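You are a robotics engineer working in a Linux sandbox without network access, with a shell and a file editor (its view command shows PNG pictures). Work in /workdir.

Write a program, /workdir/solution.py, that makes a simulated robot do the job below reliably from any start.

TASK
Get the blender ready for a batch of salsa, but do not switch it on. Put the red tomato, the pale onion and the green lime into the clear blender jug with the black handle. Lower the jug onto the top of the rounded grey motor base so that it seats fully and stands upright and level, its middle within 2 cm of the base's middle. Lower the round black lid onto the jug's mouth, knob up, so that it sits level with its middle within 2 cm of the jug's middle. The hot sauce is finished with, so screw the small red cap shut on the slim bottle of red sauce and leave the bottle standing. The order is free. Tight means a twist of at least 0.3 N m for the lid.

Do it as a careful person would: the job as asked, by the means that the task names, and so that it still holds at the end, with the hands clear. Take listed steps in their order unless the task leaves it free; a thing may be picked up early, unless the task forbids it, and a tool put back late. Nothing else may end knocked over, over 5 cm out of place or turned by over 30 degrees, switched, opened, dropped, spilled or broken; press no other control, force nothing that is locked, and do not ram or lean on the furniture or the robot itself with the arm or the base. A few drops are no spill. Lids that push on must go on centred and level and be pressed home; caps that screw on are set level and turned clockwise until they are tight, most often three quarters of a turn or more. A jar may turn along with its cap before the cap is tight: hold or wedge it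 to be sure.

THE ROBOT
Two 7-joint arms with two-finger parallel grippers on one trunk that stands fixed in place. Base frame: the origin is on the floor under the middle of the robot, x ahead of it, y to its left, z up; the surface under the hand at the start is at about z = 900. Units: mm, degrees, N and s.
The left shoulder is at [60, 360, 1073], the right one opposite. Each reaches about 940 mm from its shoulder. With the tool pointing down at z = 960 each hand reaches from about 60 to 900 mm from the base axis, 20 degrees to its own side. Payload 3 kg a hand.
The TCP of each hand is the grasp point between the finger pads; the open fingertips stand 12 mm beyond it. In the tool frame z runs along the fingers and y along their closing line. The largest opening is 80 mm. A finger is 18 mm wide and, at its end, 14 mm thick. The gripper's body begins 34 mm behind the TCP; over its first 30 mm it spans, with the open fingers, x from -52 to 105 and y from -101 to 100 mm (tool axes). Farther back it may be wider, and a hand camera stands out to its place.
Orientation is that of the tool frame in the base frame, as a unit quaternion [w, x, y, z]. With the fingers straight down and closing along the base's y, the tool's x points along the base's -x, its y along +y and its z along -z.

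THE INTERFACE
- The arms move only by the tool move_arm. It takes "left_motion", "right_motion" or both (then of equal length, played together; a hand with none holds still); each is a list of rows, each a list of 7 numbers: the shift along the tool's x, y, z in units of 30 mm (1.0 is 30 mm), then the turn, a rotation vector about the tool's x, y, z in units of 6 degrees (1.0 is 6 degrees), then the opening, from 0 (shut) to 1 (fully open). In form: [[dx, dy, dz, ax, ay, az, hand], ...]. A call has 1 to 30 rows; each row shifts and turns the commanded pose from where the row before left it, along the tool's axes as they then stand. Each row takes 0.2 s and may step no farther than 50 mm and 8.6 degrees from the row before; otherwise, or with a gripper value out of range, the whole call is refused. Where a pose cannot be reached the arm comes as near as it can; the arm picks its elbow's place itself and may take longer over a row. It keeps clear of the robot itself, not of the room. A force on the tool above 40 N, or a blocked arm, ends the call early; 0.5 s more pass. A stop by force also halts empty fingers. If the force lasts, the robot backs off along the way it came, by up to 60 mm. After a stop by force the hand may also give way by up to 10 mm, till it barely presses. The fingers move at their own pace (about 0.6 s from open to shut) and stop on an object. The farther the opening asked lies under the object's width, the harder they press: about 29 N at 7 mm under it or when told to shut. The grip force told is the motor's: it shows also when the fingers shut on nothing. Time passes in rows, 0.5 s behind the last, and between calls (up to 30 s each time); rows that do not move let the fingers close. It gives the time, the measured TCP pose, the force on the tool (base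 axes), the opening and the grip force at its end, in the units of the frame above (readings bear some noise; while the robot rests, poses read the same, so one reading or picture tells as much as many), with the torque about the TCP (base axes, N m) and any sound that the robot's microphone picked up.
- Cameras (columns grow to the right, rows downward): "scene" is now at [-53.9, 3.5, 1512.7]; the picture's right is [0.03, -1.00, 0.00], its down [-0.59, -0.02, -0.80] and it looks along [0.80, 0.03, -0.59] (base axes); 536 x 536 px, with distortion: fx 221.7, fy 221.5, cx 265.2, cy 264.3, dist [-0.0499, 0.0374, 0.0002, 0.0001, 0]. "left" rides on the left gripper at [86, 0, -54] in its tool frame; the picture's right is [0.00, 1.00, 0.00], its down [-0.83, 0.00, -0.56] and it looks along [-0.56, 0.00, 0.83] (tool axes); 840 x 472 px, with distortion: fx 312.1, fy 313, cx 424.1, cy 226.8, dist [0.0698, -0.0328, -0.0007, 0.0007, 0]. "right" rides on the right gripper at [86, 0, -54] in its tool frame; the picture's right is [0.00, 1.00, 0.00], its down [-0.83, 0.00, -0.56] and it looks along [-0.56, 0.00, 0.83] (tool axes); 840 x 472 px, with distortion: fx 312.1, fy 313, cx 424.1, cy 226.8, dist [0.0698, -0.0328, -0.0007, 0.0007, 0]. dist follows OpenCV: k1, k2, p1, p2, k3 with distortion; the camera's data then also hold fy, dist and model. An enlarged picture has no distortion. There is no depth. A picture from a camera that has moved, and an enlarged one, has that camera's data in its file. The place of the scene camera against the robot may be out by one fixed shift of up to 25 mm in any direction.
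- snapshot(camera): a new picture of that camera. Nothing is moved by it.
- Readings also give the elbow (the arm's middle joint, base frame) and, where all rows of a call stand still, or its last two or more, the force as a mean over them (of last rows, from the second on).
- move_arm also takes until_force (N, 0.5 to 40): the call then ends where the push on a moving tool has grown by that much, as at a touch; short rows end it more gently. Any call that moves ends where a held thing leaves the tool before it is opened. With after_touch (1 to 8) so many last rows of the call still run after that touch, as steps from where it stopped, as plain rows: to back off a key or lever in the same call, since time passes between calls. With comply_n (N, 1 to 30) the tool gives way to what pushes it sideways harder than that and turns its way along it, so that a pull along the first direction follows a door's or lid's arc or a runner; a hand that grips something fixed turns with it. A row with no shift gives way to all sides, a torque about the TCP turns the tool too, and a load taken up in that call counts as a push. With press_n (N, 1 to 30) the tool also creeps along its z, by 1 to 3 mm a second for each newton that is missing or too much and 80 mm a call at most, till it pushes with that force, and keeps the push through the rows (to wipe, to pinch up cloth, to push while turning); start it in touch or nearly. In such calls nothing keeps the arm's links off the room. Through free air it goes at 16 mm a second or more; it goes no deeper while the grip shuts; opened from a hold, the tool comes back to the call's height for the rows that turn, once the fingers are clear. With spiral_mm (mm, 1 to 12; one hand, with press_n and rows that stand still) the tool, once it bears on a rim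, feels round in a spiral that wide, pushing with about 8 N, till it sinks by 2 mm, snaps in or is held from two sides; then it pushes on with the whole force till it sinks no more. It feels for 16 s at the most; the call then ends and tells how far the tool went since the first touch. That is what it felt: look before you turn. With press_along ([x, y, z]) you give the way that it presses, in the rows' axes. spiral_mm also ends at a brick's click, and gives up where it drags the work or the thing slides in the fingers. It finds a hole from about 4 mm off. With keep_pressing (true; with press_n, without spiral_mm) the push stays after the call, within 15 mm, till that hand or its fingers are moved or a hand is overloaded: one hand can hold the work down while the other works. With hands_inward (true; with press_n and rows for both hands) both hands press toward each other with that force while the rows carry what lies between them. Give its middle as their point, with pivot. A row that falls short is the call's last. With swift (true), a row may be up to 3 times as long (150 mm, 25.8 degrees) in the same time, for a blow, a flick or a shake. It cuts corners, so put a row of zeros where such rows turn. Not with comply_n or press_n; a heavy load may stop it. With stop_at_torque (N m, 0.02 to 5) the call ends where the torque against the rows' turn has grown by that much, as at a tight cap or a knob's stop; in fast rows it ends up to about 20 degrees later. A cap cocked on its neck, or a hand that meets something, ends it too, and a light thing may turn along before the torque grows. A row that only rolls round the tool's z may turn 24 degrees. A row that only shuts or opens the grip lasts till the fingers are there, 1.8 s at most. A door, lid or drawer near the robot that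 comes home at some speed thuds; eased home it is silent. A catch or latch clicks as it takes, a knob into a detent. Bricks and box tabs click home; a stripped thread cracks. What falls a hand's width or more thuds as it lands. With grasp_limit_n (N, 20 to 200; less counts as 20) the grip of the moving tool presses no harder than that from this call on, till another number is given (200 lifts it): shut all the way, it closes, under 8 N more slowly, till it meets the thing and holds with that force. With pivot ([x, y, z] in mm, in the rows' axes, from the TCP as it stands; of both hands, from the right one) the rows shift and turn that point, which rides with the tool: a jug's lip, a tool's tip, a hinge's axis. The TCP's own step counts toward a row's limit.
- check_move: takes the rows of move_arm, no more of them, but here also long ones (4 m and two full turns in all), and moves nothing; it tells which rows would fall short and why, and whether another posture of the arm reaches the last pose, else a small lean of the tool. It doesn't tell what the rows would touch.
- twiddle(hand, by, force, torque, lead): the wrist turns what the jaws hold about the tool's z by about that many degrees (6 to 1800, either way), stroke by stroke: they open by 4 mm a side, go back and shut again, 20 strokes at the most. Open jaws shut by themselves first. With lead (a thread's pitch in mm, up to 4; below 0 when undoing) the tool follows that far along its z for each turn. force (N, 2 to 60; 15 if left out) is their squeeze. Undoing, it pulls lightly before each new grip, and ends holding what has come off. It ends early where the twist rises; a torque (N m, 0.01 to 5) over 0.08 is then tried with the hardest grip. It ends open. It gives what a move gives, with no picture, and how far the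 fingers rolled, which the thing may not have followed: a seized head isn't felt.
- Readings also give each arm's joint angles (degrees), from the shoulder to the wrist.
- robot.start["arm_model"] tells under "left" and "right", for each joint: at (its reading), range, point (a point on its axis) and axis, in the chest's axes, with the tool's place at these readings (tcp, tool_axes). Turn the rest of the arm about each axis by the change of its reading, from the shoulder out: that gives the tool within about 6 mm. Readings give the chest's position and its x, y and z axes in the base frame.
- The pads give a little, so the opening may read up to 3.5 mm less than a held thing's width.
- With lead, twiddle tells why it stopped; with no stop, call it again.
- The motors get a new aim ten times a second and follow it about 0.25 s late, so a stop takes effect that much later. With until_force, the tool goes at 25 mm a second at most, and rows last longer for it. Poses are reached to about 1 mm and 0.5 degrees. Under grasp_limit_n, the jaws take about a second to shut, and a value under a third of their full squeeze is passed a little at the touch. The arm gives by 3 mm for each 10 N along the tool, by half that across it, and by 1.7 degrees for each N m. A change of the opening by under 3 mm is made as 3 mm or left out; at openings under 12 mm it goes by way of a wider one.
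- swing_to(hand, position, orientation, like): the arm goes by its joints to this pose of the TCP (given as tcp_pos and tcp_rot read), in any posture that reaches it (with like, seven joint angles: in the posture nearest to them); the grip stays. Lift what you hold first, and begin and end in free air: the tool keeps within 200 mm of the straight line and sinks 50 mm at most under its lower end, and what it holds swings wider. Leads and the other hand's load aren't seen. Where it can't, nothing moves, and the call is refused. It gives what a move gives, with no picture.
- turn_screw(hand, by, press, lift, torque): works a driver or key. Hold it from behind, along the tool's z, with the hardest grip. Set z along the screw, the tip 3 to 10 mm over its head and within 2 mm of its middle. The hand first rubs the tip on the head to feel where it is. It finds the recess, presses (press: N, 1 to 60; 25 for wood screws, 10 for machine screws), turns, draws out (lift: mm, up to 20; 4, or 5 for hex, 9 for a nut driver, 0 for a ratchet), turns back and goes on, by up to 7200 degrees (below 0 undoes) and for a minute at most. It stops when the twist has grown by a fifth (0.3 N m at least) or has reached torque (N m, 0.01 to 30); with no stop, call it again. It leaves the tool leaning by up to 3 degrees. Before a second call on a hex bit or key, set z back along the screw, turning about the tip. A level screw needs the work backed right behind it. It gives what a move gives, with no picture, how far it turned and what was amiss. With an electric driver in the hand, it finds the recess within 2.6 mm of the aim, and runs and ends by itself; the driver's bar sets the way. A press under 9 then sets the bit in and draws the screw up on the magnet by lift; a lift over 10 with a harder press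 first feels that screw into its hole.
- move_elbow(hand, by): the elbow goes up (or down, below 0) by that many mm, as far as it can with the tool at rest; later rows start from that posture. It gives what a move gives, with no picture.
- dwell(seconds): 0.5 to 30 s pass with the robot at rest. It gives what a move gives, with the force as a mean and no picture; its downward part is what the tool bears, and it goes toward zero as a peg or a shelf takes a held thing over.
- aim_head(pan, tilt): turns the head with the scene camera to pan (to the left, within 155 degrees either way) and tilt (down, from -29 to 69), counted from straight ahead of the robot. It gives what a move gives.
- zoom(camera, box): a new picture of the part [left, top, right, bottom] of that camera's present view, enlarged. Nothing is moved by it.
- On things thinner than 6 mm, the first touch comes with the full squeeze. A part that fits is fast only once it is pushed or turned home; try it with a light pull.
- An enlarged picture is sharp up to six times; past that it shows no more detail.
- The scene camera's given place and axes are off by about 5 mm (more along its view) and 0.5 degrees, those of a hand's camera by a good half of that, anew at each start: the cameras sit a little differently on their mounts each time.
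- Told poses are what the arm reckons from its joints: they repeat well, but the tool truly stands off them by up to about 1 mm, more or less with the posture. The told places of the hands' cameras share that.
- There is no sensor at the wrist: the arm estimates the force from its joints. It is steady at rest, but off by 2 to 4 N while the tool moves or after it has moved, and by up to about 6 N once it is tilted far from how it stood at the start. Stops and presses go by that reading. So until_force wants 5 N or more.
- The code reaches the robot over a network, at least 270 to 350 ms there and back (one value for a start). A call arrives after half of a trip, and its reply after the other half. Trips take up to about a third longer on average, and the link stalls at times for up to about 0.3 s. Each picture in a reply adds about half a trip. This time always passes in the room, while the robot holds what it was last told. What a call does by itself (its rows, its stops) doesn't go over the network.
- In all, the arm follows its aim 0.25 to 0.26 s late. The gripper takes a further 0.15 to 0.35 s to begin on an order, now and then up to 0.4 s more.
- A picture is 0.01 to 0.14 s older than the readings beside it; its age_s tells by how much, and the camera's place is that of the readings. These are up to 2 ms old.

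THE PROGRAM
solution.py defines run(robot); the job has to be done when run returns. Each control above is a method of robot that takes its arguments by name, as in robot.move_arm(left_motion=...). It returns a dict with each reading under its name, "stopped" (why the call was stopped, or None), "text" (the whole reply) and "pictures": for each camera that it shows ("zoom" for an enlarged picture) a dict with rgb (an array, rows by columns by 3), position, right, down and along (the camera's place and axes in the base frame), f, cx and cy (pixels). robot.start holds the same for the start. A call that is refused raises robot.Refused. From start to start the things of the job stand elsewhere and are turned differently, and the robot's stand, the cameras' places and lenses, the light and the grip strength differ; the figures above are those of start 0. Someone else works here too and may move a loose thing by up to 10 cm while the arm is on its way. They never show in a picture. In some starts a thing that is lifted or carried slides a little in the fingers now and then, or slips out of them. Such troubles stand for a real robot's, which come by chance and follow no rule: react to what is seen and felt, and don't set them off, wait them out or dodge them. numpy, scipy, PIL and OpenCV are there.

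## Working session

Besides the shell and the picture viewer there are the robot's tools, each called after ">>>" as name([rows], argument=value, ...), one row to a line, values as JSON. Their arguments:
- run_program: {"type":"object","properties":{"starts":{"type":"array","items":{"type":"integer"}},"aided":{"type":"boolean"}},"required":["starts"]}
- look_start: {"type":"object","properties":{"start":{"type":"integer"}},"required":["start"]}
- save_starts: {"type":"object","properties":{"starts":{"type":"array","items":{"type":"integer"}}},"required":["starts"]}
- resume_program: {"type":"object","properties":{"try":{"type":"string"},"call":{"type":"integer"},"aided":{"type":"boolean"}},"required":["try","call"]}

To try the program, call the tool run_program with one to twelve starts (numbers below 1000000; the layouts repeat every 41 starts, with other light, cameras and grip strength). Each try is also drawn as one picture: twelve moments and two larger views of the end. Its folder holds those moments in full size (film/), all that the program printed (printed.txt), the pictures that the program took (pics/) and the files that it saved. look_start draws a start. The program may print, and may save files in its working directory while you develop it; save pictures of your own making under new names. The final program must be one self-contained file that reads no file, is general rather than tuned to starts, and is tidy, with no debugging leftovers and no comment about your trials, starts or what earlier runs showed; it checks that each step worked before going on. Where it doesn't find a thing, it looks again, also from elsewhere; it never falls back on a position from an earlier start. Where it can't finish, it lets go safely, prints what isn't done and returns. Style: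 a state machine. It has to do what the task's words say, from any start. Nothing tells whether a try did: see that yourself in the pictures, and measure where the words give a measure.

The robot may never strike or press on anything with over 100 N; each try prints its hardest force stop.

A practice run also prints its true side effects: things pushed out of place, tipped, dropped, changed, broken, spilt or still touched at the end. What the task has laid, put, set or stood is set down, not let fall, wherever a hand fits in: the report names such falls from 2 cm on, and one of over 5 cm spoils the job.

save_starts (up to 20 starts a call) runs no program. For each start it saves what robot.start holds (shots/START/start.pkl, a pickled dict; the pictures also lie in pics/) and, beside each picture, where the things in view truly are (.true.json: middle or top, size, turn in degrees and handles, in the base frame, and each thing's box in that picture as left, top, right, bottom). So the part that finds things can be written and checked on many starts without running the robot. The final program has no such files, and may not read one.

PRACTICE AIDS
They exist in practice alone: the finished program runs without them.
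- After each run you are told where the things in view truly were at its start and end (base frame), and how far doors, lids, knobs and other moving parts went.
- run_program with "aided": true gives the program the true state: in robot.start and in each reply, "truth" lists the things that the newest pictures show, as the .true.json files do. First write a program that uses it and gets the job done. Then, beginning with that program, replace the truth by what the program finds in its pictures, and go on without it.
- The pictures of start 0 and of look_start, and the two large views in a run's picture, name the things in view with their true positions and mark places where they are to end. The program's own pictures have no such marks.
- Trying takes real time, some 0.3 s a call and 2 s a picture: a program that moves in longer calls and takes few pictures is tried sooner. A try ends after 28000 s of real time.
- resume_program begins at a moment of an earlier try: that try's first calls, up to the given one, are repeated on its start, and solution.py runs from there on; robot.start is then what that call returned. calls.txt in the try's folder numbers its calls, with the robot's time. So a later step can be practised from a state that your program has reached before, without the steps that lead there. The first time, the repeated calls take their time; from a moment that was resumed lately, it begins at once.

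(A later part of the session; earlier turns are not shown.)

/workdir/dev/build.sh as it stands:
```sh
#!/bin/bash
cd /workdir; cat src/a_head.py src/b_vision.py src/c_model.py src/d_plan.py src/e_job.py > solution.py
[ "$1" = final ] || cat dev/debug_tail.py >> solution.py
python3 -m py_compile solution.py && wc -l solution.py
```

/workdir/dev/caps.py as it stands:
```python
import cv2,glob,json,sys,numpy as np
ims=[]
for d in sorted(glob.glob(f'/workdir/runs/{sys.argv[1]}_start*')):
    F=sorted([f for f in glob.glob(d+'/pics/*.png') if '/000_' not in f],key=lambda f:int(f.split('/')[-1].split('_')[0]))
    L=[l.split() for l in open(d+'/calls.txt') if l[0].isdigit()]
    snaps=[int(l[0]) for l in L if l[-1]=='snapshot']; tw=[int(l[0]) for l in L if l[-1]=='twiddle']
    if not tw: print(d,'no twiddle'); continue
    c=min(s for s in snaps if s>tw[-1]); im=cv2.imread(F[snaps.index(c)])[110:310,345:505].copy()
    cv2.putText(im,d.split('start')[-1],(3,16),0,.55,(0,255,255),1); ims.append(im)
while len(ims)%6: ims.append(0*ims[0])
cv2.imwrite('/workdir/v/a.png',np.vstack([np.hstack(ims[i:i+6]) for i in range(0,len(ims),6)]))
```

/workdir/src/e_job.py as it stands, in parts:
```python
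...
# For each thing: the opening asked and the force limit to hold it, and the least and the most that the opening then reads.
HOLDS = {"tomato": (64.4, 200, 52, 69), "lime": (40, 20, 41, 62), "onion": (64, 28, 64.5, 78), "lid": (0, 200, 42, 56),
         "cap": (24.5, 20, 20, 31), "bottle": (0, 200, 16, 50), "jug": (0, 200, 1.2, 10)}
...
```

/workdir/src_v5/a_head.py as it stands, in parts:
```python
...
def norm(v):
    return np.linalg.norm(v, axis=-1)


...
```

View /workdir/v/a.png

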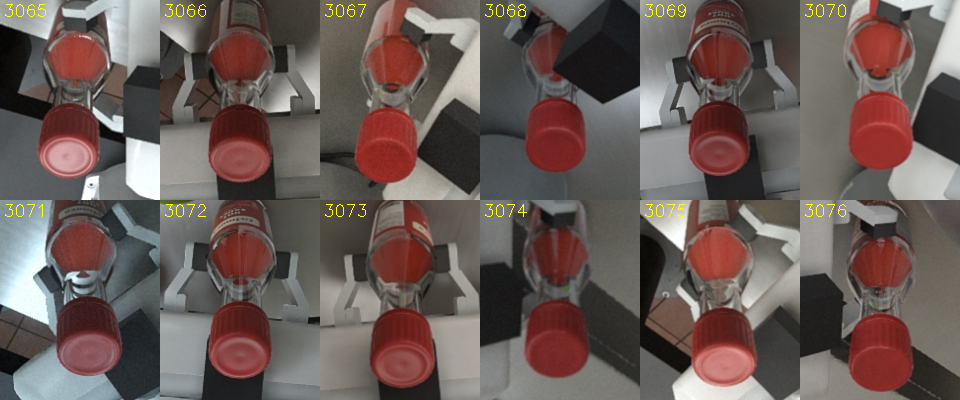

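```bash
cd /workdir && sed -i 's/"tomato": (64.4, 200, 52, 69)/"tomato": (63.6, 200, 52, 69)/' src/e_job.py && dev/build.sh final && python3 -m py_compile solution.py && cp solution.py dev/final_v7.py && diff dev/final_v6.py dev/final_v7.py
```

```text
1691 solution.py
1165c1165
< HOLDS = {"tomato": (64.4, 200, 52, 69), "lime": (40, 20, 41, 62), "onion": (64, 28, 64.5, 78), "lid": (0, 200, 42, 56),
---
> HOLDS = {"tomato": (63.6, 200, 52, 69), "lime": (40, 20, 41, 62), "onion": (64, 28, 64.5, 78), "lid": (0, 200, 42, 56),
```

>>> run_program(starts=[3077,3078,3079,3080,3081,3082,3083,3084,3085,3086,3087,3088])

```text
start 3077: the program ran to its end; ended at 445 s after 214 calls; force stops 0; side effects: none; picture: runs/081_start3077/film.png
truly, at the start (base frame, mm): tomato middle [458.0, -250.0, 925.0], turned 164.0 degrees; blender jug middle [864.0, 96.0, 1003.0], turned -90.0 degrees; onion middle [455.0, 1.0, 939.0], turned -18.0 degrees; lime middle [464.0, -118.0, 923.0], turned -161.0 degrees; blender middle [643.0, -15.0, 975.0], turned -172.0 degrees; blender lid middle [690.0, 227.0, 919.0], turned 74.0 degrees; hot sauce bottle middle [656.0, -225.0, 991.0], turned 105.0 degrees; microwave time dial middle [483.0, 361.0, 1057.0], turned to 0.0 degrees (shut 0.0, open 330.0); blender drive middle [643.0, -15.0, 1046.0], turned to -2.2 degrees (shut 0.0, open 180.0); blender speed dial middle [630.0, 77.0, 985.0], turned to 0.0 degrees (shut 0.0, open 120.0); microwave start button middle [492.0, 339.0, 949.0], slid to -0.0 (shut 0.0, open 2.0); microwave stop button middle [492.0, 383.0, 949.0], slid to -0.0 (shut 0.0, open 2.0)
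truly, at the end (base frame, mm): tomato middle [640.0, -52.0, 1159.0], turned -153.0 degrees; blender jug middle [625.0, -36.0, 1153.0], turned -142.0 degrees; onion middle [625.0, -13.0, 1118.0], turned -9.0 degrees; lime middle [680.0, -27.0, 1135.0], turned -69.0 degrees; blender middle [643.0, -15.0, 975.0], turned -172.0 degrees; blender lid middle [644.0, -20.0, 1262.0], turned 43.0 degrees; hot sauce bottle middle [656.0, -225.0, 991.0], turned 101.0 degrees; microwave time dial middle [483.0, 361.0, 1057.0], turned to 0.0 degrees (shut 0.0, open 330.0)
truly, parts that move: microwave time dial turns from 0 (shut) to 330 (open) degrees: 0 at the start, 0 to 0 on the way, 0 at the end; blender drive turns from 0 (shut) to 180 (open) degrees: -2.2 at the start, -2.2 to -2.2 on the way, -2.2 at the end; blender speed dial turns from 0 (shut) to 120 (open) degrees: 0 at the start, 0 to 0 on the way, 0 at the end; microwave start button slides from 0 (shut) to 2 (open) mm: -0 at the start, -0 to -0 on the way, -0 at the end; microwave stop button slides from 0 (shut) to 2 (open) mm: -0 at the start, -0 to -0 on the way, -0 at the end; microwave door turns from 0 (shut) to 100 (open) degrees: 0 at the start, 0 to 0 on the way, 0 at the end; right steel cupboard sliding door slides from 0 (shut) to 440 (open) mm: 0 at the start, 0 to 0 on the way, 0 at the end; microwave turntable turns from 0 (shut) to 90 (open) degrees: 0 at the start, 0 to 0 on the way, 0 at the end
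The blender is ready and the sauce is shut.

start 3078: the program ran to its end; ended at 494 s after 246 calls; force stops 0; side effects: none; picture: runs/081_start3078/film.png
truly, at the start (base frame, mm): tomato middle [522.0, -309.0, 925.0], turned 118.0 degrees; blender jug middle [755.0, 132.0, 1003.0], turned -90.0 degrees; onion middle [466.0, -51.0, 939.0], turned -173.0 degrees; lime middle [558.0, -6.0, 923.0], turned -8.0 degrees; blender middle [715.0, -138.0, 975.0], turned -78.0 degrees; blender lid middle [539.0, 177.0, 919.0], turned 118.0 degrees; hot sauce bottle middle [510.0, -179.0, 991.0], turned 79.0 degrees; microwave time dial middle [483.0, 311.0, 1057.0], turned to 0.0 degrees (shut 0.0, open 330.0); blender drive middle [715.0, -138.0, 1046.0], turned to -0.0 degrees (shut 0.0, open 180.0); blender speed dial middle [624.0, -158.0, 985.0], turned to 0.0 degrees (shut 0.0, open 120.0)
truly, at the end (base frame, mm): tomato middle [714.0, -109.0, 1161.0], turned 171.0 degrees; blender jug middle [700.0, -155.0, 1153.0], turned -144.0 degrees; onion middle [700.0, -149.0, 1119.0], turned 174.0 degrees; lime middle [758.0, -133.0, 1137.0], turned -174.0 degrees; blender middle [715.0, -138.0, 975.0], turned -78.0 degrees; blender lid middle [721.0, -141.0, 1262.0], turned 70.0 degrees; hot sauce bottle middle [513.0, -179.0, 991.0], turned 63.0 degrees; microwave time dial middle [483.0, 311.0, 1057.0], turned to 0.0 degrees (shut 0.0, open 330.0); lid middle [513.0, -179.0, 1078.0], turned 4.0 degrees
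truly, parts that move: microwave time dial turns from 0 (shut) to 330 (open) degrees: 0 at the start, 0 to 0 on the way, 0 at the end; blender drive turns from 0 (shut) to 180 (open) degrees: -0 at the start, -0 to -0 on the way, -0 at the end; blender speed dial turns from 0 (shut) to 120 (open) degrees: 0 at the start, 0 to 0 on the way, 0 at the end; microwave start button slides from 0 (shut) to 2 (open) mm: -0 at the start, -0 to -0 on the way, -0 at the end; microwave stop button slides from 0 (shut) to 2 (open) mm: -0 at the start, -0 to -0 on the way, -0 at the end; microwave door turns from 0 (shut) to 100 (open) degrees: 0 at the start, 0 to 0 on the way, 0 at the end; microwave turntable turns from 0 (shut) to 90 (open) degrees: 0 at the start, 0 to 0 on the way, 0 at the end; right steel cupboard sliding door slides from 0 (shut) to 440 (open) mm: 0 at the start, 0 to 0 on the way, 0 at the end
The blender is ready and the sauce is shut.

start 3079: the program ran to its end; ended at 509 s after 251 calls; force stops 0; side effects: none; picture: runs/081_start3079/film.png
truly, at the start (base frame, mm): tomato middle [544.0, -231.0, 925.0], turned -29.0 degrees; blender jug middle [633.0, 187.0, 1003.0], turned -90.0 degrees; onion middle [444.0, 58.0, 939.0], turned 157.0 degrees; lime middle [469.0, -58.0, 923.0], turned -149.0 degrees; blender middle [726.0, -57.0, 975.0], turned -82.0 degrees; blender lid middle [454.0, 204.0, 919.0], turned 176.0 degrees; hot sauce bottle middle [565.0, -119.0, 991.0], turned -120.0 degrees; microwave time dial middle [433.0, 362.0, 1057.0], turned to 0.0 degrees (shut 0.0, open 330.0); blender speed dial middle [634.0, -69.0, 985.0], turned to 0.0 degrees (shut 0.0, open 120.0); blender drive middle [726.0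, -57.0, 1046.0], turned to -0.0 degrees (shut 0.0, open 180.0); microwave start button middle [442.0, 340.0, 949.0], slid to -0.0 (shut 0.0, open 2.0); microwave stop button middle [442.0, 384.0, 949.0], slid to -0.0 (shut 0.0, open 2.0)
truly, at the end (base frame, mm): tomato middle [737.0, -80.0, 1161.0], turned 10.0 degrees; blender jug middle [728.0, -78.0, 1153.0], turned -79.0 degrees; onion middle [701.0, -60.0, 1119.0], turned 161.0 degrees; lime middle [757.0, -39.0, 1130.0], turned -114.0 degrees; blender middle [726.0, -57.0, 975.0], turned -82.0 degrees; blender lid middle [721.0, -55.0, 1262.0], turned 169.0 degrees; hot sauce bottle middle [564.0, -118.0, 991.0], turned -137.0 degrees; microwave time dial middle [433.0, 362.0, 1057.0], turned to 0.0 degrees (shut 0.0, open 330.0)
truly, parts that move: microwave time dial turns from 0 (shut) to 330 (open) degrees: 0 at the start, 0 to 0 on the way, 0 at the end; blender speed dial turns from 0 (shut) to 120 (open) degrees: 0 at the start, 0 to 0 on the way, 0 at the end; blender drive turns from 0 (shut) to 180 (open) degrees: -0 at the start, -0 to -0 on the way, 0 at the end; microwave start button slides from 0 (shut) to 2 (open) mm: -0 at the start, -0 to -0 on the way, -0 at the end; microwave stop button slides from 0 (shut) to 2 (open) mm: -0 at the start, -0 to -0 on the way, -0 at the end; microwave door turns from 0 (shut) to 100 (open) degrees: 0 at the start, 0 to 0 on the way, 0 at the end; microwave turntable turns from 0 (shut) to 90 (open) degrees: 0 at the start, 0 to 0 on the way, 0 at the end; right steel cupboard sliding door slides from 0 (shut) to 440 (open) mm: 0 at the start, 0 to 0 on the way, 0 at the end
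The blender is ready and the sauce is shut.

start 3080: the program ran to its end; ended at 639 s after 241 calls; force stops 0; side effects: blender lid is still touched; blender lid was dropped, not set down; picture: runs/081_start3080/film.png
truly, at the start (base frame, mm): tomato middle [402.0, -164.0, 925.0], turned -137.0 degrees; blender jug middle [865.0, 87.0, 1003.0], turned -90.0 degrees; onion middle [438.0, 109.0, 939.0], turned 127.0 degrees; lime middle [401.0, -26.0, 923.0], turned -130.0 degrees; blender middle [660.0, 100.0, 975.0], turned -9.0 degrees; blender lid middle [462.0, 276.0, 919.0], turned 77.0 degrees; hot sauce bottle middle [530.0, -223.0, 991.0], turned -3.0 degrees; microwave time dial middle [433.0, 412.0, 1057.0], turned to 0.0 degrees (shut 0.0, open 330.0); blender drive middle [660.0, 100.0, 1046.0], turned to -0.6 degrees (shut 0.0, open 180.0); blender speed dial middle [645.0, 9.0, 985.0], turned to 0.0 degrees (shut 0.0, open 120.0)
truly, at the end (base frame, mm): tomato middle [639.0, 78.0, 1164.0], turned -124.0 degrees; blender jug middle [666.0, 75.0, 1153.0], turned -75.0 degrees; onion middle [672.0, 83.0, 1119.0], turned 111.0 degrees; lime middle [646.0, 134.0, 1136.0], turned -102.0 degrees; blender middle [660.0, 100.0, 975.0], turned -9.0 degrees; blender lid middle [50.0, 147.0, 759.0], turned 36.0 degrees; hot sauce bottle middle [532.0, -222.0, 991.0], turned -1.0 degrees; microwave time dial middle [433.0, 412.0, 1057.0], turned to 0.0 degrees (shut 0.0, open 330.0); lid middle [532.0, -222.0, 1078.0], turned 4.0 degrees
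truly, parts that move: microwave time dial turns from 0 (shut) to 330 (open) degrees: 0 at the start, 0 to 0 on the way, 0 at the end; blender drive turns from 0 (shut) to 180 (open) degrees: -0.6 at the start, -0.6 to -0.6 on the way, -0.6 at the end; blender speed dial turns from 0 (shut) to 120 (open) degrees: 0 at the start, 0 to 0 on the way, 0 at the end; microwave start button slides from 0 (shut) to 2 (open) mm: -0 at the start, -0 to -0 on the way, -0 at the end; microwave stop button slides from 0 (shut) to 2 (open) mm: -0 at the start, -0 to -0 on the way, -0 at the end; right steel cupboard sliding door slides from 0 (shut) to 440 (open) mm: 0 at the start, 0 to 0 on the way, 0 at the end; microwave door turns from 0 (shut) to 100 (open) degrees: 0 at the start, 0 to 0 on the way, 0 at the end; microwave turntable turns from 0 (shut) to 90 (open) degrees: 0 at the start, 0 to 0 on the way, 0 at the end
carry: the lid is not in the hand
Not done: the lid is not on the jug.

start 3081: the program ran to its end; ended at 419 s after 190 calls; force stops 0; side effects: none; picture: runs/081_start3081/film.png
truly, at the start (base frame, mm): tomato middle [449.0, -232.0, 925.0], turned -123.0 degrees; blender jug middle [746.0, 134.0, 1003.0], turned -90.0 degrees; onion middle [522.0, -3.0, 939.0], turned -179.0 degrees; lime middle [566.0, -140.0, 923.0], turned 123.0 degrees; blender middle [754.0, -132.0, 975.0], turned -169.0 degrees; blender lid middle [460.0, 150.0, 919.0], turned 35.0 degrees; hot sauce bottle middle [557.0, -285.0, 991.0], turned 133.0 degrees; microwave time dial middle [433.0, 312.0, 1057.0], turned to 0.0 degrees (shut 0.0, open 330.0); microwave start button middle [442.0, 290.0, 949.0], slid to -0.0 (shut 0.0, open 2.0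); microwave stop button middle [442.0, 334.0, 949.0], slid to -0.0 (shut 0.0, open 2.0); blender speed dial middle [736.0, -41.0, 985.0], turned to 0.0 degrees (shut 0.0, open 120.0)
truly, at the end (base frame, mm): tomato middle [753.0, -131.0, 1179.0], turned -72.0 degrees; blender jug middle [753.0, -156.0, 1153.0], turned -90.0 degrees; onion middle [733.0, -128.0, 1119.0], turned 141.0 degrees; lime middle [789.0, -142.0, 1140.0], turned 44.0 degrees; blender middle [754.0, -132.0, 975.0], turned -169.0 degrees; blender lid middle [752.0, -131.0, 1262.0], turned 13.0 degrees; hot sauce bottle middle [559.0, -289.0, 991.0], turned 124.0 degrees; microwave time dial middle [433.0, 312.0, 1057.0], turned to 0.0 degrees (shut 0.0, open 330.0); lid middle [559.0, -289.0, 1078.0], turned -17.0 degrees; microwave door middle [458.0, 556.0, 1051.0], turned to 0.0 degrees (shut 0.0, open 100.0)
truly, parts that move: microwave time dial turns from 0 (shut) to 330 (open) degrees: 0 at the start, 0 to 0 on the way, 0 at the end; microwave start button slides from 0 (shut) to 2 (open) mm: -0 at the start, -0 to -0 on the way, -0 at the end; microwave stop button slides from 0 (shut) to 2 (open) mm: -0 at the start, -0 to -0 on the way, -0 at the end; blender speed dial turns from 0 (shut) to 120 (open) degrees: 0 at the start, 0 to 0 on the way, 0 at the end; microwave door turns from 0 (shut) to 100 (open) degrees: 0 at the start, 0 to 0 on the way, 0 at the end; blender drive turns from 0 (shut) to 180 (open) degrees: -0 at the start, -0 to -0 on the way, -0 at the end; microwave turntable turns from 0 (shut) to 90 (open) degrees: 0 at the start, 0 to 0 on the way, 0 at the end; right steel cupboard sliding door slides from 0 (shut) to 440 (open) mm: 0 at the start, 0 to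 0 on the way, 0 at the end
The blender is ready and the sauce is shut.

start 3082: the program ran to its end; ended at 539 s after 257 calls; force stops 0; side effects: none; picture: runs/081_start3082/film.png
truly, at the start (base frame, mm): tomato middle [403.0, -207.0, 925.0], turned 93.0 degrees; blender jug middle [649.0, 238.0, 1003.0], turned -90.0 degrees; onion middle [466.0, 58.0, 939.0], turned 14.0 degrees; lime middle [479.0, -180.0, 923.0], turned -79.0 degrees; blender middle [644.0, -57.0, 975.0], turned 28.0 degrees; blender lid middle [457.0, 264.0, 919.0], turned 75.0 degrees; hot sauce bottle middle [807.0, -170.0, 991.0], turned -125.0 degrees; microwave time dial middle [433.0, 412.0, 1057.0], turned to 0.0 degrees (shut 0.0, open 330.0); blender drive middle [644.0, -57.0, 1046.0], turned to 0.0 degrees (shut 0.0, open 180.0)
truly, at the end (base frame, mm): tomato middle [659.0, -81.0, 1160.0], turned 138.0 degrees; blender jug middle [642.0, -81.0, 1153.0], turned -100.0 degrees; onion middle [665.0, -46.0, 1119.0], turned 6.0 degrees; lime middle [610.0, -64.0, 1132.0], turned -62.0 degrees; blender middle [644.0, -57.0, 975.0], turned 28.0 degrees; blender lid middle [645.0, -58.0, 1262.0], turned 68.0 degrees; hot sauce bottle middle [808.0, -180.0, 991.0], turned -123.0 degrees; microwave time dial middle [433.0, 412.0, 1057.0], turned to 0.0 degrees (shut 0.0, open 330.0)
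truly, parts that move: microwave time dial turns from 0 (shut) to 330 (open) degrees: 0 at the start, 0 to 0 on the way, 0 at the end; blender drive turns from 0 (shut) to 180 (open) degrees: 0 at the start, 0 to 0 on the way, 0 at the end; blender speed dial turns from 0 (shut) to 120 (open) degrees: 0 at the start, 0 to 0 on the way, 0 at the end; microwave start button slides from 0 (shut) to 2 (open) mm: -0 at the start, -0 to -0 on the way, -0 at the end; microwave stop button slides from 0 (shut) to 2 (open) mm: -0 at the start, -0 to -0 on the way, -0 at the end; microwave door turns from 0 (shut) to 100 (open) degrees: 0 at the start, 0 to 0 on the way, 0 at the end; microwave turntable turns from 0 (shut) to 90 (open) degrees: 0 at the start, 0 to 0 on the way, 0 at the end; right steel cupboard sliding door slides from 0 (shut) to 440 (open) mm: 0 at the start, 0 to 0 on the way, 0 at the end
reach: the hand met something on its way to the jug
The blender is ready and the sauce is shut.

start 3083: the program ran to its end; ended at 554 s after 251 calls; force stops 0; side effects: none; picture: runs/081_start3083/film.png
truly, at the start (base frame, mm): tomato middle [536.0, -189.0, 925.0], turned 171.0 degrees; blender jug middle [830.0, 194.0, 1003.0], turned -90.0 degrees; onion middle [551.0, -7.0, 939.0], turned -130.0 degrees; lime middle [627.0, -137.0, 923.0], turned -42.0 degrees; blender middle [821.0, -92.0, 975.0], turned -108.0 degrees; blender lid middle [554.0, 186.0, 919.0], turned 14.0 degrees; hot sauce bottle middle [711.0, -257.0, 991.0], turned 142.0 degrees; microwave time dial middle [533.0, 361.0, 1057.0], turned to 0.0 degrees (shut 0.0, open 330.0)
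truly, at the end (base frame, mm): tomato middle [852.0, -99.0, 1164.0], turned 172.0 degrees; blender jug middle [801.0, -91.0, 1153.0], turned -179.0 degrees; onion middle [837.0, -72.0, 1119.0], turned -98.0 degrees; lime middle [809.0, -125.0, 1132.0], turned -19.0 degrees; blender middle [821.0, -92.0, 975.0], turned -108.0 degrees; blender lid middle [826.0, -92.0, 1262.0], turned -9.0 degrees; hot sauce bottle middle [712.0, -257.0, 991.0], turned 135.0 degrees; microwave time dial middle [533.0, 361.0, 1057.0], turned to 0.0 degrees (shut 0.0, open 330.0)
truly, parts that move: microwave time dial turns from 0 (shut) to 330 (open) degrees: 0 at the start, 0 to 0 on the way, 0 at the end; microwave start button slides from 0 (shut) to 2 (open) mm: -0 at the start, -0 to -0 on the way, -0 at the end; microwave stop button slides from 0 (shut) to 2 (open) mm: -0 at the start, -0 to -0 on the way, -0 at the end; microwave door turns from 0 (shut) to 100 (open) degrees: 0 at the start, 0 to 0 on the way, 0 at the end; blender drive turns from 0 (shut) to 180 (open) degrees: -0 at the start, -0 to -0 on the way, 0 at the end; blender speed dial turns from 0 (shut) to 120 (open) degrees: 0 at the start, 0 to 0 on the way, 0 at the end; microwave turntable turns from 0 (shut) to 90 (open) degrees: 0 at the start, 0 to 0 on the way, 0 at the end; right steel cupboard sliding door slides from 0 (shut) to 440 (open) mm: 0 at the start, 0 to 0 on the way, 0 at the end
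reach: the jug is not where it was expected
The blender is ready and the sauce is shut.

start 3084: the program ran to its end; ended at 520 s after 248 calls; force stops 0; side effects: none; picture: runs/081_start3084/film.png
truly, at the start (base frame, mm): tomato middle [520.0, -314.0, 925.0], turned 90.0 degrees; blender jug middle [681.0, 138.0, 1003.0], turned -90.0 degrees; onion middle [429.0, -55.0, 939.0], turned -81.0 degrees; lime middle [446.0, -176.0, 923.0], turned -168.0 degrees; blender middle [615.0, -158.0, 975.0], turned -74.0 degrees; blender lid middle [525.0, 137.0, 919.0], turned 1.0 degrees; hot sauce bottle middle [597.0, -316.0, 991.0], turned 61.0 degrees; microwave time dial middle [433.0, 312.0, 1057.0], turned to 0.0 degrees (shut 0.0, open 330.0); blender drive middle [615.0, -158.0, 1046.0], turned to -0.0 degrees (shut 0.0, open 180.0); blender speed dial middle [526.0, -184.0, 985.0], turned to 0.0 degrees (shut 0.0, open 120.0); microwave start button middle [442.0, 290.0, 949.0], slid to -0.0 (shut 0.0, open 2.0); microwave stop button middle [442.0, 334.0, 949.0], slid to -0.0 (shut 0.0, open 2.0)
truly, at the end (base frame, mm): tomato middle [611.0, -130.0, 1159.0], turned 62.0 degrees; blender jug middle [590.0, -160.0, 1153.0], turned -176.0 degrees; onion middle [596.0, -158.0, 1119.0], turned -16.0 degrees; lime middle [653.0, -156.0, 1128.0], turned -101.0 degrees; blender middle [615.0, -158.0, 975.0], turned -74.0 degrees; blender lid middle [614.0, -160.0, 1262.0], turned -31.0 degrees; hot sauce bottle middle [598.0, -314.0, 991.0], turned 67.0 degrees; microwave time dial middle [433.0, 312.0, 1057.0], turned to 0.0 degrees (shut 0.0, open 330.0); lid middle [598.0, -314.0, 1078.0], turned -13.0 degrees; microwave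 door middle [458.0, 556.0, 1051.0], turned to 0.0 degrees (shut 0.0, open 100.0)
truly, parts that move: microwave time dial turns from 0 (shut) to 330 (open) degrees: 0 at the start, 0 to 0 on the way, 0 at the end; blender drive turns from 0 (shut) to 180 (open) degrees: -0 at the start, -0 to -0 on the way, -0 at the end; blender speed dial turns from 0 (shut) to 120 (open) degrees: 0 at the start, 0 to 0 on the way, 0 at the end; microwave start button slides from 0 (shut) to 2 (open) mm: -0 at the start, -0 to -0 on the way, -0 at the end; microwave stop button slides from 0 (shut) to 2 (open) mm: -0 at the start, -0 to -0 on the way, -0 at the end; microwave door turns from 0 (shut) to 100 (open) degrees: 0 at the start, 0 to 0 on the way, 0 at the end; microwave turntable turns from 0 (shut) to 90 (open) degrees: 0 at the start, 0 to 0 on the way, 0 at the end; right steel cupboard sliding door slides from 0 (shut) to 440 (open) mm: 0 at the start, 0 to 0 on the way, 0 at the end
The blender is ready and the sauce is shut.

start 3085: the program ran to its end; ended at 562 s after 266 calls; force stops 0; side effects: none; picture: runs/081_start3085/film.png
truly, at the start (base frame, mm): tomato middle [496.0, -238.0, 925.0], turned 163.0 degrees; blender jug middle [692.0, 118.0, 1003.0], turned -90.0 degrees; onion middle [490.0, -20.0, 939.0], turned -90.0 degrees; lime middle [505.0, -149.0, 923.0], turned 162.0 degrees; blender middle [670.0, -140.0, 975.0], turned -90.0 degrees; blender lid middle [531.0, 158.0, 919.0], turned 178.0 degrees; hot sauce bottle middle [693.0, -303.0, 991.0], turned 163.0 degrees; blender drive middle [670.0, -140.0, 1046.0], turned to -0.0 degrees (shut 0.0, open 180.0); blender speed dial middle [577.0, -140.0,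 985.0], turned to 0.0 degrees (shut 0.0, open 120.0); microwave time dial middle [483.0, 312.0, 1057.0], turned to 0.0 degrees (shut 0.0, open 330.0)
truly, at the end (base frame, mm): tomato middle [700.0, -155.0, 1176.0], turned 56.0 degrees; blender jug middle [644.0, -147.0, 1153.0], turned -163.0 degrees; onion middle [687.0, -137.0, 1120.0], turned -145.0 degrees; lime middle [638.0, -145.0, 1144.0], turned 156.0 degrees; blender middle [670.0, -140.0, 975.0], turned -90.0 degrees; blender lid middle [666.0, -139.0, 1262.0], turned 125.0 degrees; hot sauce bottle middle [687.0, -300.0, 991.0], turned 136.0 degrees; microwave time dial middle [483.0, 312.0, 1057.0], turned to 0.0 degrees (shut 0.0, open 330.0)
truly, parts that move: blender drive turns from 0 (shut) to 180 (open) degrees: -0 at the start, -0 to -0 on the way, 0 at the end; blender speed dial turns from 0 (shut) to 120 (open) degrees: 0 at the start, 0 to 0 on the way, 0 at the end; microwave time dial turns from 0 (shut) to 330 (open) degrees: 0 at the start, 0 to 0 on the way, 0 at the end; microwave start button slides from 0 (shut) to 2 (open) mm: -0 at the start, -0 to -0 on the way, -0 at the end; microwave stop button slides from 0 (shut) to 2 (open) mm: -0 at the start, -0 to -0 on the way, -0 at the end; microwave door turns from 0 (shut) to 100 (open) degrees: 0 at the start, 0 to 0 on the way, 0 at the end; microwave turntable turns from 0 (shut) to 90 (open) degrees: 0 at the start, 0 to 0 on the way, 0 at the end; right steel cupboard sliding door slides from 0 (shut) to 440 (open) mm: 0 at the start, 0 to 0 on the way, 0 at the end
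carry: the cap is not in the hand
The blender is ready and the sauce is shut.

start 3086: the program ran to its end; ended at 464 s after 210 calls; force stops 0; side effects: none; picture: runs/081_start3086/film.png
truly, at the start (base frame, mm): tomato middle [567.0, -238.0, 925.0], turned -74.0 degrees; blender jug middle [755.0, 136.0, 1003.0], turned -90.0 degrees; onion middle [476.0, 27.0, 939.0], turned -7.0 degrees; lime middle [442.0, -118.0, 923.0], turned -64.0 degrees; blender middle [781.0, -70.0, 975.0], turned -180.0 degrees; blender lid middle [482.0, 215.0, 919.0], turned 1.0 degrees; hot sauce bottle middle [631.0, -119.0, 991.0], turned -57.0 degrees; microwave time dial middle [433.0, 362.0, 1057.0], turned to 0.0 degrees (shut 0.0, open 330.0); microwave start button middle [442.0, 340.0, 949.0], slid to -0.0 (shut 0.0, open 2.0)
truly, at the end (base frame, mm): tomato middle [810.0, -58.0, 1163.0], turned 28.0 degrees; blender jug middle [780.0, -95.0, 1153.0], turned -100.0 degrees; onion middle [800.0, -84.0, 1119.0], turned -18.0 degrees; lime middle [754.0, -53.0, 1145.0], turned 130.0 degrees; blender middle [781.0, -70.0, 975.0], turned -180.0 degrees; blender lid middle [784.0, -70.0, 1262.0], turned -1.0 degrees; hot sauce bottle middle [633.0, -120.0, 991.0], turned -57.0 degrees; microwave time dial middle [433.0, 362.0, 1057.0], turned to 0.0 degrees (shut 0.0, open 330.0)
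truly, parts that move: microwave time dial turns from 0 (shut) to 330 (open) degrees: 0 at the start, 0 to 0 on the way, 0 at the end; microwave start button slides from 0 (shut) to 2 (open) mm: -0 at the start, -0 to -0 on the way, -0 at the end; blender drive turns from 0 (shut) to 180 (open) degrees: -0 at the start, -0 to -0 on the way, 0 at the end; blender speed dial turns from 0 (shut) to 120 (open) degrees: 0 at the start, 0 to 0 on the way, 0 at the end; microwave stop button slides from 0 (shut) to 2 (open) mm: -0 at the start, -0 to -0 on the way, -0 at the end; microwave turntable turns from 0 (shut) to 90 (open) degrees: 0 at the start, 0 to 0 on the way, 0 at the end; microwave door turns from 0 (shut) to 100 (open) degrees: 0 at the start, 0 to 0 on the way, 0 at the end; right steel cupboard sliding door slides from 0 (shut) to 440 (open) mm: 0 at the start, 0 to 0 on the way, 0 at the end
reach: the lid is not where it was expected
The blender is ready and the sauce is shut.

start 3087: the program ran to its end; ended at 449 s after 214 calls; force stops 0; side effects: none; picture: runs/081_start3087/film.png
truly, at the start (base frame, mm): tomato middle [397.0, -169.0, 925.0], turned 168.0 degrees; blender jug middle [854.0, 121.0, 1003.0], turned -90.0 degrees; onion middle [398.0, 99.0, 939.0], turned 3.0 degrees; lime middle [402.0, -74.0, 923.0], turned -93.0 degrees; blender middle [587.0, -67.0, 975.0], turned 3.0 degrees; blender lid middle [471.0, 272.0, 919.0], turned -86.0 degrees; hot sauce bottle middle [564.0, -215.0, 991.0], turned 99.0 degrees; blender drive middle [587.0, -67.0, 1046.0], turned to -0.4 degrees (shut 0.0, open 180.0); microwave time dial middle [433.0, 412.0, 1057.0], turned to 0.0 degrees (shut 0.0, open 330.0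); blender speed dial middle [592.0, -159.0, 985.0], turned to 0.0 degrees (shut 0.0, open 120.0); microwave start button middle [442.0, 390.0, 949.0], slid to -0.0 (shut 0.0, open 2.0)
truly, at the end (base frame, mm): tomato middle [581.0, -42.0, 1160.0], turned -176.0 degrees; blender jug middle [560.0, -71.0, 1153.0], turned -179.0 degrees; onion middle [564.0, -72.0, 1119.0], turned 0.0 degrees; lime middle [622.0, -69.0, 1134.0], turned -111.0 degrees; blender middle [587.0, -67.0, 975.0], turned 3.0 degrees; blender lid middle [584.0, -72.0, 1262.0], turned -86.0 degrees; hot sauce bottle middle [563.0, -211.0, 991.0], turned 105.0 degrees; microwave time dial middle [433.0, 412.0, 1057.0], turned to 0.0 degrees (shut 0.0, open 330.0); lid middle [563.0, -211.0, 1078.0], turned 0.0 degrees
truly, parts that move: blender drive turns from 0 (shut) to 180 (open) degrees: -0.4 at the start, -0.4 to -0.4 on the way, -0.4 at the end; microwave time dial turns from 0 (shut) to 330 (open) degrees: 0 at the start, 0 to 0 on the way, 0 at the end; blender speed dial turns from 0 (shut) to 120 (open) degrees: 0 at the start, 0 to 0 on the way, 0 at the end; microwave start button slides from 0 (shut) to 2 (open) mm: -0 at the start, -0 to -0 on the way, -0 at the end; microwave stop button slides from 0 (shut) to 2 (open) mm: -0 at the start, -0 to -0 on the way, -0 at the end; right steel cupboard sliding door slides from 0 (shut) to 440 (open) mm: 0 at the start, 0 to 0 on the way, 0 at the end; microwave door turns from 0 (shut) to 100 (open) degrees: 0 at the start, 0 to 0 on the way, 0 at the end; microwave turntable turns from 0 (shut) to 90 (open) degrees: 0 at the start, 0 to 0 on the way, 0 at the end
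The blender is ready and the sauce is shut.

start 3088: the program ran to its end; ended at 513 s after 251 calls; force stops 0; side effects: none; picture: runs/081_start3088/film.png
truly, at the start (base frame, mm): tomato middle [536.0, -237.0, 925.0], turned -177.0 degrees; blender jug middle [912.0, 37.0, 1003.0], turned -90.0 degrees; onion middle [511.0, -12.0, 939.0], turned 64.0 degrees; lime middle [471.0, -126.0, 923.0], turned 30.0 degrees; blender middle [701.0, -59.0, 975.0], turned 128.0 degrees; blender lid middle [568.0, 226.0, 919.0], turned 64.0 degrees; hot sauce bottle middle [635.0, -234.0, 991.0], turned 66.0 degrees; microwave time dial middle [483.0, 362.0, 1057.0], turned to 0.0 degrees (shut 0.0, open 330.0); blender drive middle [701.0, -59.0, 1046.0], turned to 0.5 degrees (shut 0.0, open 180.0)
truly, at the end (base frame, mm): tomato middle [699.0, -57.0, 1175.0], turned -122.0 degrees; blender jug middle [679.0, -74.0, 1153.0], turned -144.0 degrees; onion middle [698.0, -38.0, 1119.0], turned 62.0 degrees; lime middle [706.0, -96.0, 1133.0], turned 25.0 degrees; blender middle [701.0, -59.0, 975.0], turned 128.0 degrees; blender lid middle [696.0, -60.0, 1262.0], turned 32.0 degrees; hot sauce bottle middle [639.0, -233.0, 991.0], turned 107.0 degrees; microwave time dial middle [483.0, 362.0, 1057.0], turned to 0.0 degrees (shut 0.0, open 330.0)
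truly, parts that move: microwave time dial turns from 0 (shut) to 330 (open) degrees: 0 at the start, 0 to 0 on the way, 0 at the end; blender drive turns from 0 (shut) to 180 (open) degrees: 0.5 at the start, 0.5 to 0.5 on the way, 0.5 at the end; microwave start button slides from 0 (shut) to 2 (open) mm: -0 at the start, -0 to -0 on the way, -0 at the end; microwave stop button slides from 0 (shut) to 2 (open) mm: -0 at the start, -0 to -0 on the way, -0 at the end; blender speed dial turns from 0 (shut) to 120 (open) degrees: 0 at the start, 0 to 0 on the way, 0 at the end; microwave door turns from 0 (shut) to 100 (open) degrees: 0 at the start, 0 to 0 on the way, 0 at the end; right steel cupboard sliding door slides from 0 (shut) to 440 (open) mm: 0 at the start, 0 to 0 on the way, 0 at the end; microwave turntable turns from 0 (shut) to 90 (open) degrees: 0 at the start, 0 to 0 on the way, 0 at the end
The blender is ready and the sauce is shut.
```

View /workdir/runs/081_start3080/film.png

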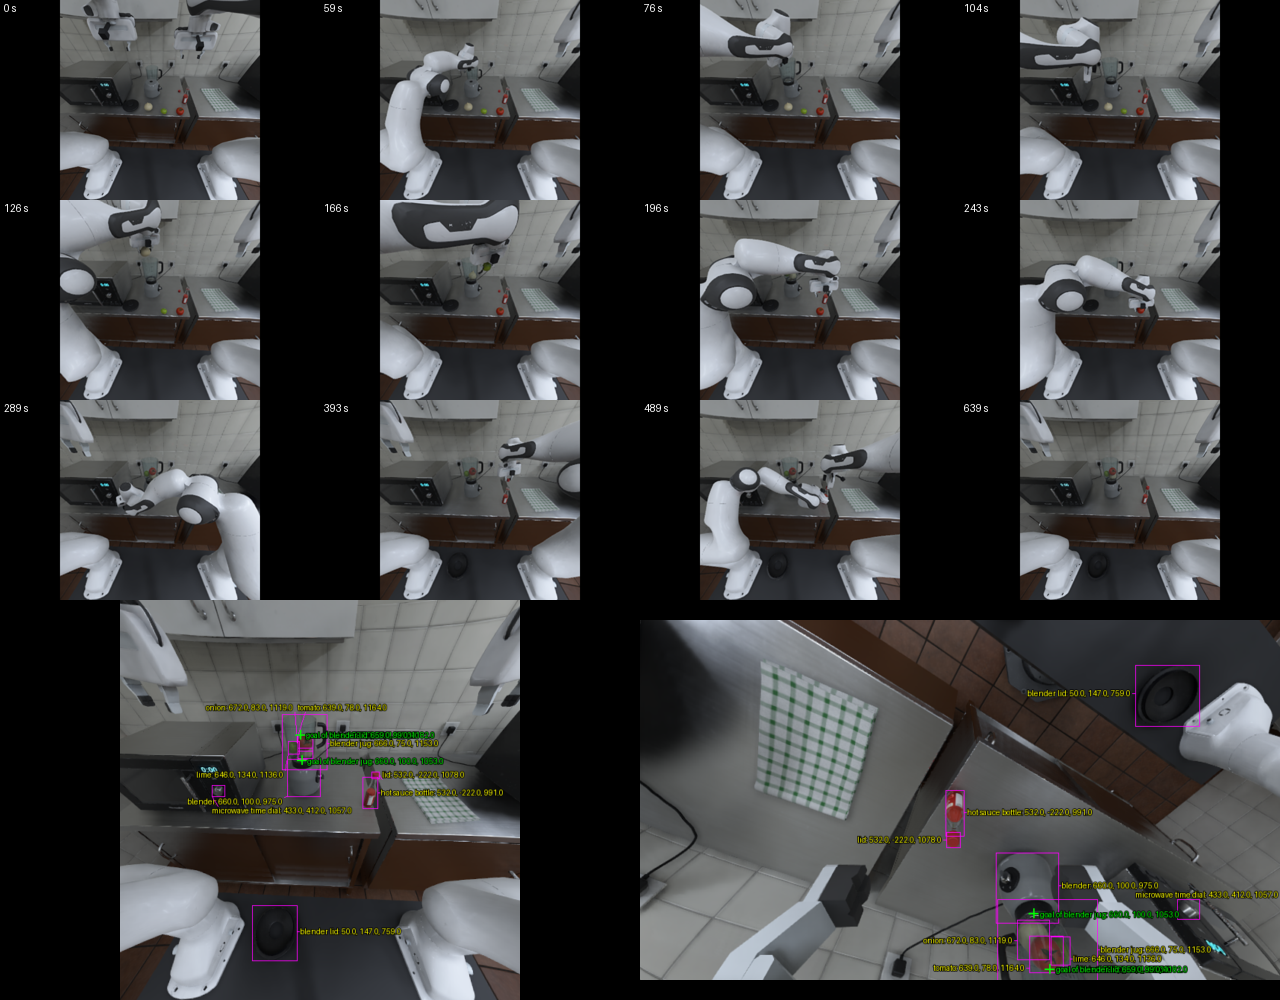

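```bash
cd /workdir && python3 dev/caps.py 081 && cp v/a.png v/caps081.png && for s in runs/081_start*; do echo -n "${s#runs/081_start}:$(( $(grep -c dwell $s/calls.txt) / 3 )) "; done; echo; awk '{printf "%s:%s:%s ", $1,$2,substr($4,1,4)}' runs/081_start3080/calls.txt | cut -c1500-3900; python3 - <<'E'
import numpy as np
rows={3077:((625,-36),-142,(643,-15),(644,-20)),3078:((700,-155),-144,(715,-138),(721,-141)),3079:((728,-78),-79,(726,-57),(721,-55)),3081:((753,-156),-90,(754,-132),(752,-131)),3082:((642,-81),-100,(644,-57),(645,-58)),3083:((801,-91),-179,(821,-92),(826,-92)),3084:((590,-160),-176,(615,-158),(614,-160)),3085:((644,-147),-163,(670,-140),(666,-139)),3086:((780,-95),-100,(781,-70),(784,-70)),3087:((560,-71),-179,(587,-67),(584,-72)),3088:((679,-74),-144,(701,-59),(696,-60))}
print()
for s,(j,y,b,l) in rows.items():
    a=np.array(j)-25*np.array([np.cos(np.radians(y)),np.sin(np.radians(y))])
    print(s,'jug axis-base %.1f'%np.linalg.norm(a-b),'lid-jug axis %.1f'%np.linalg.norm(a-l))
E
```

```text
3077:3 3078:1 3079:1 3080:5 3081:1 3082:1 3083:1 3084:1 3085:1 3086:1 3087:4 3088:2 
:dwel 111:234.6:dwel 112:236.0:move 113:237.3:move 114:238.6:dwel 115:239.9:dwel 116:241.3:dwel 117:242.8:move 118:247.5:move 119:251.9:move 120:253.6:move 121:254.0:snap 122:256.6:move 123:258.0:move 124:260.8:move 125:261.2:snap 126:266.1:swin 127:266.6:snap 128:267.1:snap 129:273.1:swin 130:275.5:swin 131:277.7:swin 132:279.0:move 133:279.3:snap 134:283.0:move 135:283.4:snap 136:285.9:move 137:286.2:snap 138:288.9:move 139:290.3:move 140:290.7:snap 141:295.9:move 142:296.2:snap 143:297.7:move 144:299.8:move 145:300.8:move 146:303.5:swin 147:306.0:swin 148:307.3:move 149:307.6:snap 150:308.1:snap 151:312.3:swin 152:312.7:snap 153:316.3:swin 154:318.4:swin 155:320.3:swin 156:320.6:snap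 157:324.0:swin 158:325.7:swin 159:328.8:swin 160:329.1:snap 161:332.5:swin 162:335.3:swin 163:335.7:snap 164:339.1:swin 165:372.0:swin 166:375.7:swin 167:377.4:move 168:377.8:snap 169:381.4:move 170:381.7:snap 171:384.4:move 172:384.8:snap 173:387.8:move 174:389.2:move 175:389.6:snap 176:392.8:move 177:393.1:snap 178:395.0:move 179:395.4:snap 180:396.0:snap 181:397.6:move 182:399.9:move 183:400.9:move 184:401.9:move 185:404.1:move 186:405.1:move 187:406.2:move 188:408.4:move 189:409.5:move 190:410.6:move 191:412.9:move 192:414.1:move 193:415.1:move 194:419.1:move 195:420.6:move 196:422.6:move 197:423.0:snap 198:426.3:swin 199:429.3:swin 200:430.9:move 201:431.2:snap 202:431.8:snap 203:464.6:swin 204:467.1:swin 205:470.1:swin 206:471.8:move 207:472.1:snap 208:475.6:move 209:475.9:snap 210:478.2:move 211:478.6:snap 212:481.0:move 213:483.6:swin 214:486.4:move 215:486.7:snap 216:489.2:move 217:489.6:snap 218:491.4:move 219:491.8:snap 220:493.8:move 221:520.9:twid 222:522.4:move 223:524.3:move 224:524.7:snap 225:528.3:swin 226:529.9:move 227:532.7:move 228:535.0:swin 229:537.0:swin 230:539.7:swin 231:542.3:swin 232:544.7:move 233:546.4:move 234:546.7:snap 235:547.2:snap 236:577.7:snap 237:578.2:snap 238:606.6:snap 239:607.2:snap 240:637.7:snap 241:638.2:snap 

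3077 jug axis-base 5.9 lid-jug axis 0.9
3078 jug axis-base 5.7 lid-jug axis 1.0
3079 jug axis-base 4.5 lid-jug axis 2.7
3081 jug axis-base 1.4 lid-jug axis 1.0
3082 jug axis-base 2.4 lid-jug axis 2.1
3083 jug axis-base 5.2 lid-jug axis 1.4
3084 jug axis-base 0.3 lid-jug axis 2.0
3085 jug axis-base 2.1 lid-jug axis 2.0
3086 jug axis-base 3.4 lid-jug axis 0.5
3087 jug axis-base 4.1 lid-jug axis 1.7
3088 jug axis-base 1.8 lid-jug axis 3.3
```

View /workdir/v/caps081.png

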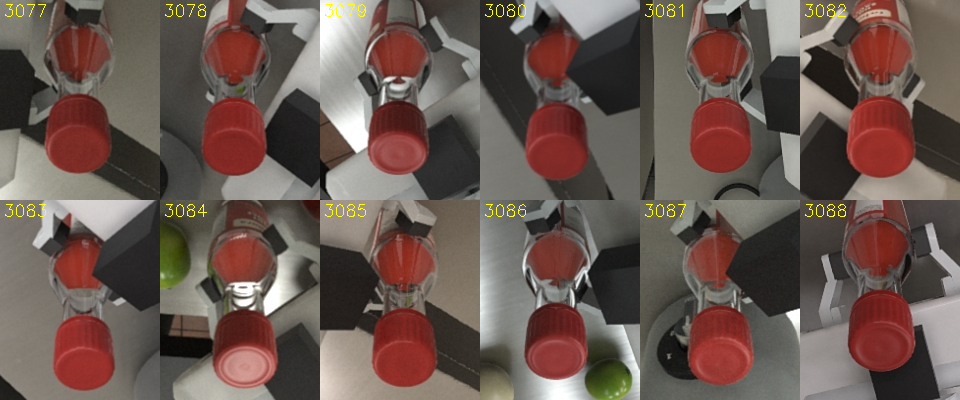

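```bash
cd /workdir && cmp solution.py dev/final_v7.py && cmp solution.py runs/081_start3088/solution.py && echo "solution.py = the version just tried"; grep -nE "open\(|truth|pickle|json|imwrite|TODO|debug|start [0-9]|trial" solution.py; grep -n "^import\|^from\|^def run" solution.py; grep -n "twiddle" -B3 -A8 solution.py | cut -c1-150
```

```text
solution.py = the version just tried
2:import contextlib
3:import copy
4:import itertools
5:from collections import Counter
7:import cv2
8:import numpy as np
9:from scipy.sparse.csgraph import dijkstra
10:from scipy.spatial.transform import Rotation
1690:def run(robot):
1349-            raise Trouble("the cap is not on the bottle")
1350-        rolled, stopped = 0, None
1351-        while rolled < 1400 and not stopped:
1352:            stopped = body.call("twiddle", hand=hand, by=540, force=20, torque=0.45, lead=3.5)
1353-            rolled += abs(body.now.get("fingers rolled", 540))
1354-        body.asked[hand] = 50
1355-        if "twist" not in (stopped or ""):
1356-            raise Trouble(f"the cap did not come tight ({stopped})")
1357-        self.back_off(hand)
1358-        self.sight(hand, "bottle", 10)
1359-        self.done.add("screw")
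1360-        self.travel(hand, self.tactics.rest[hand])
```

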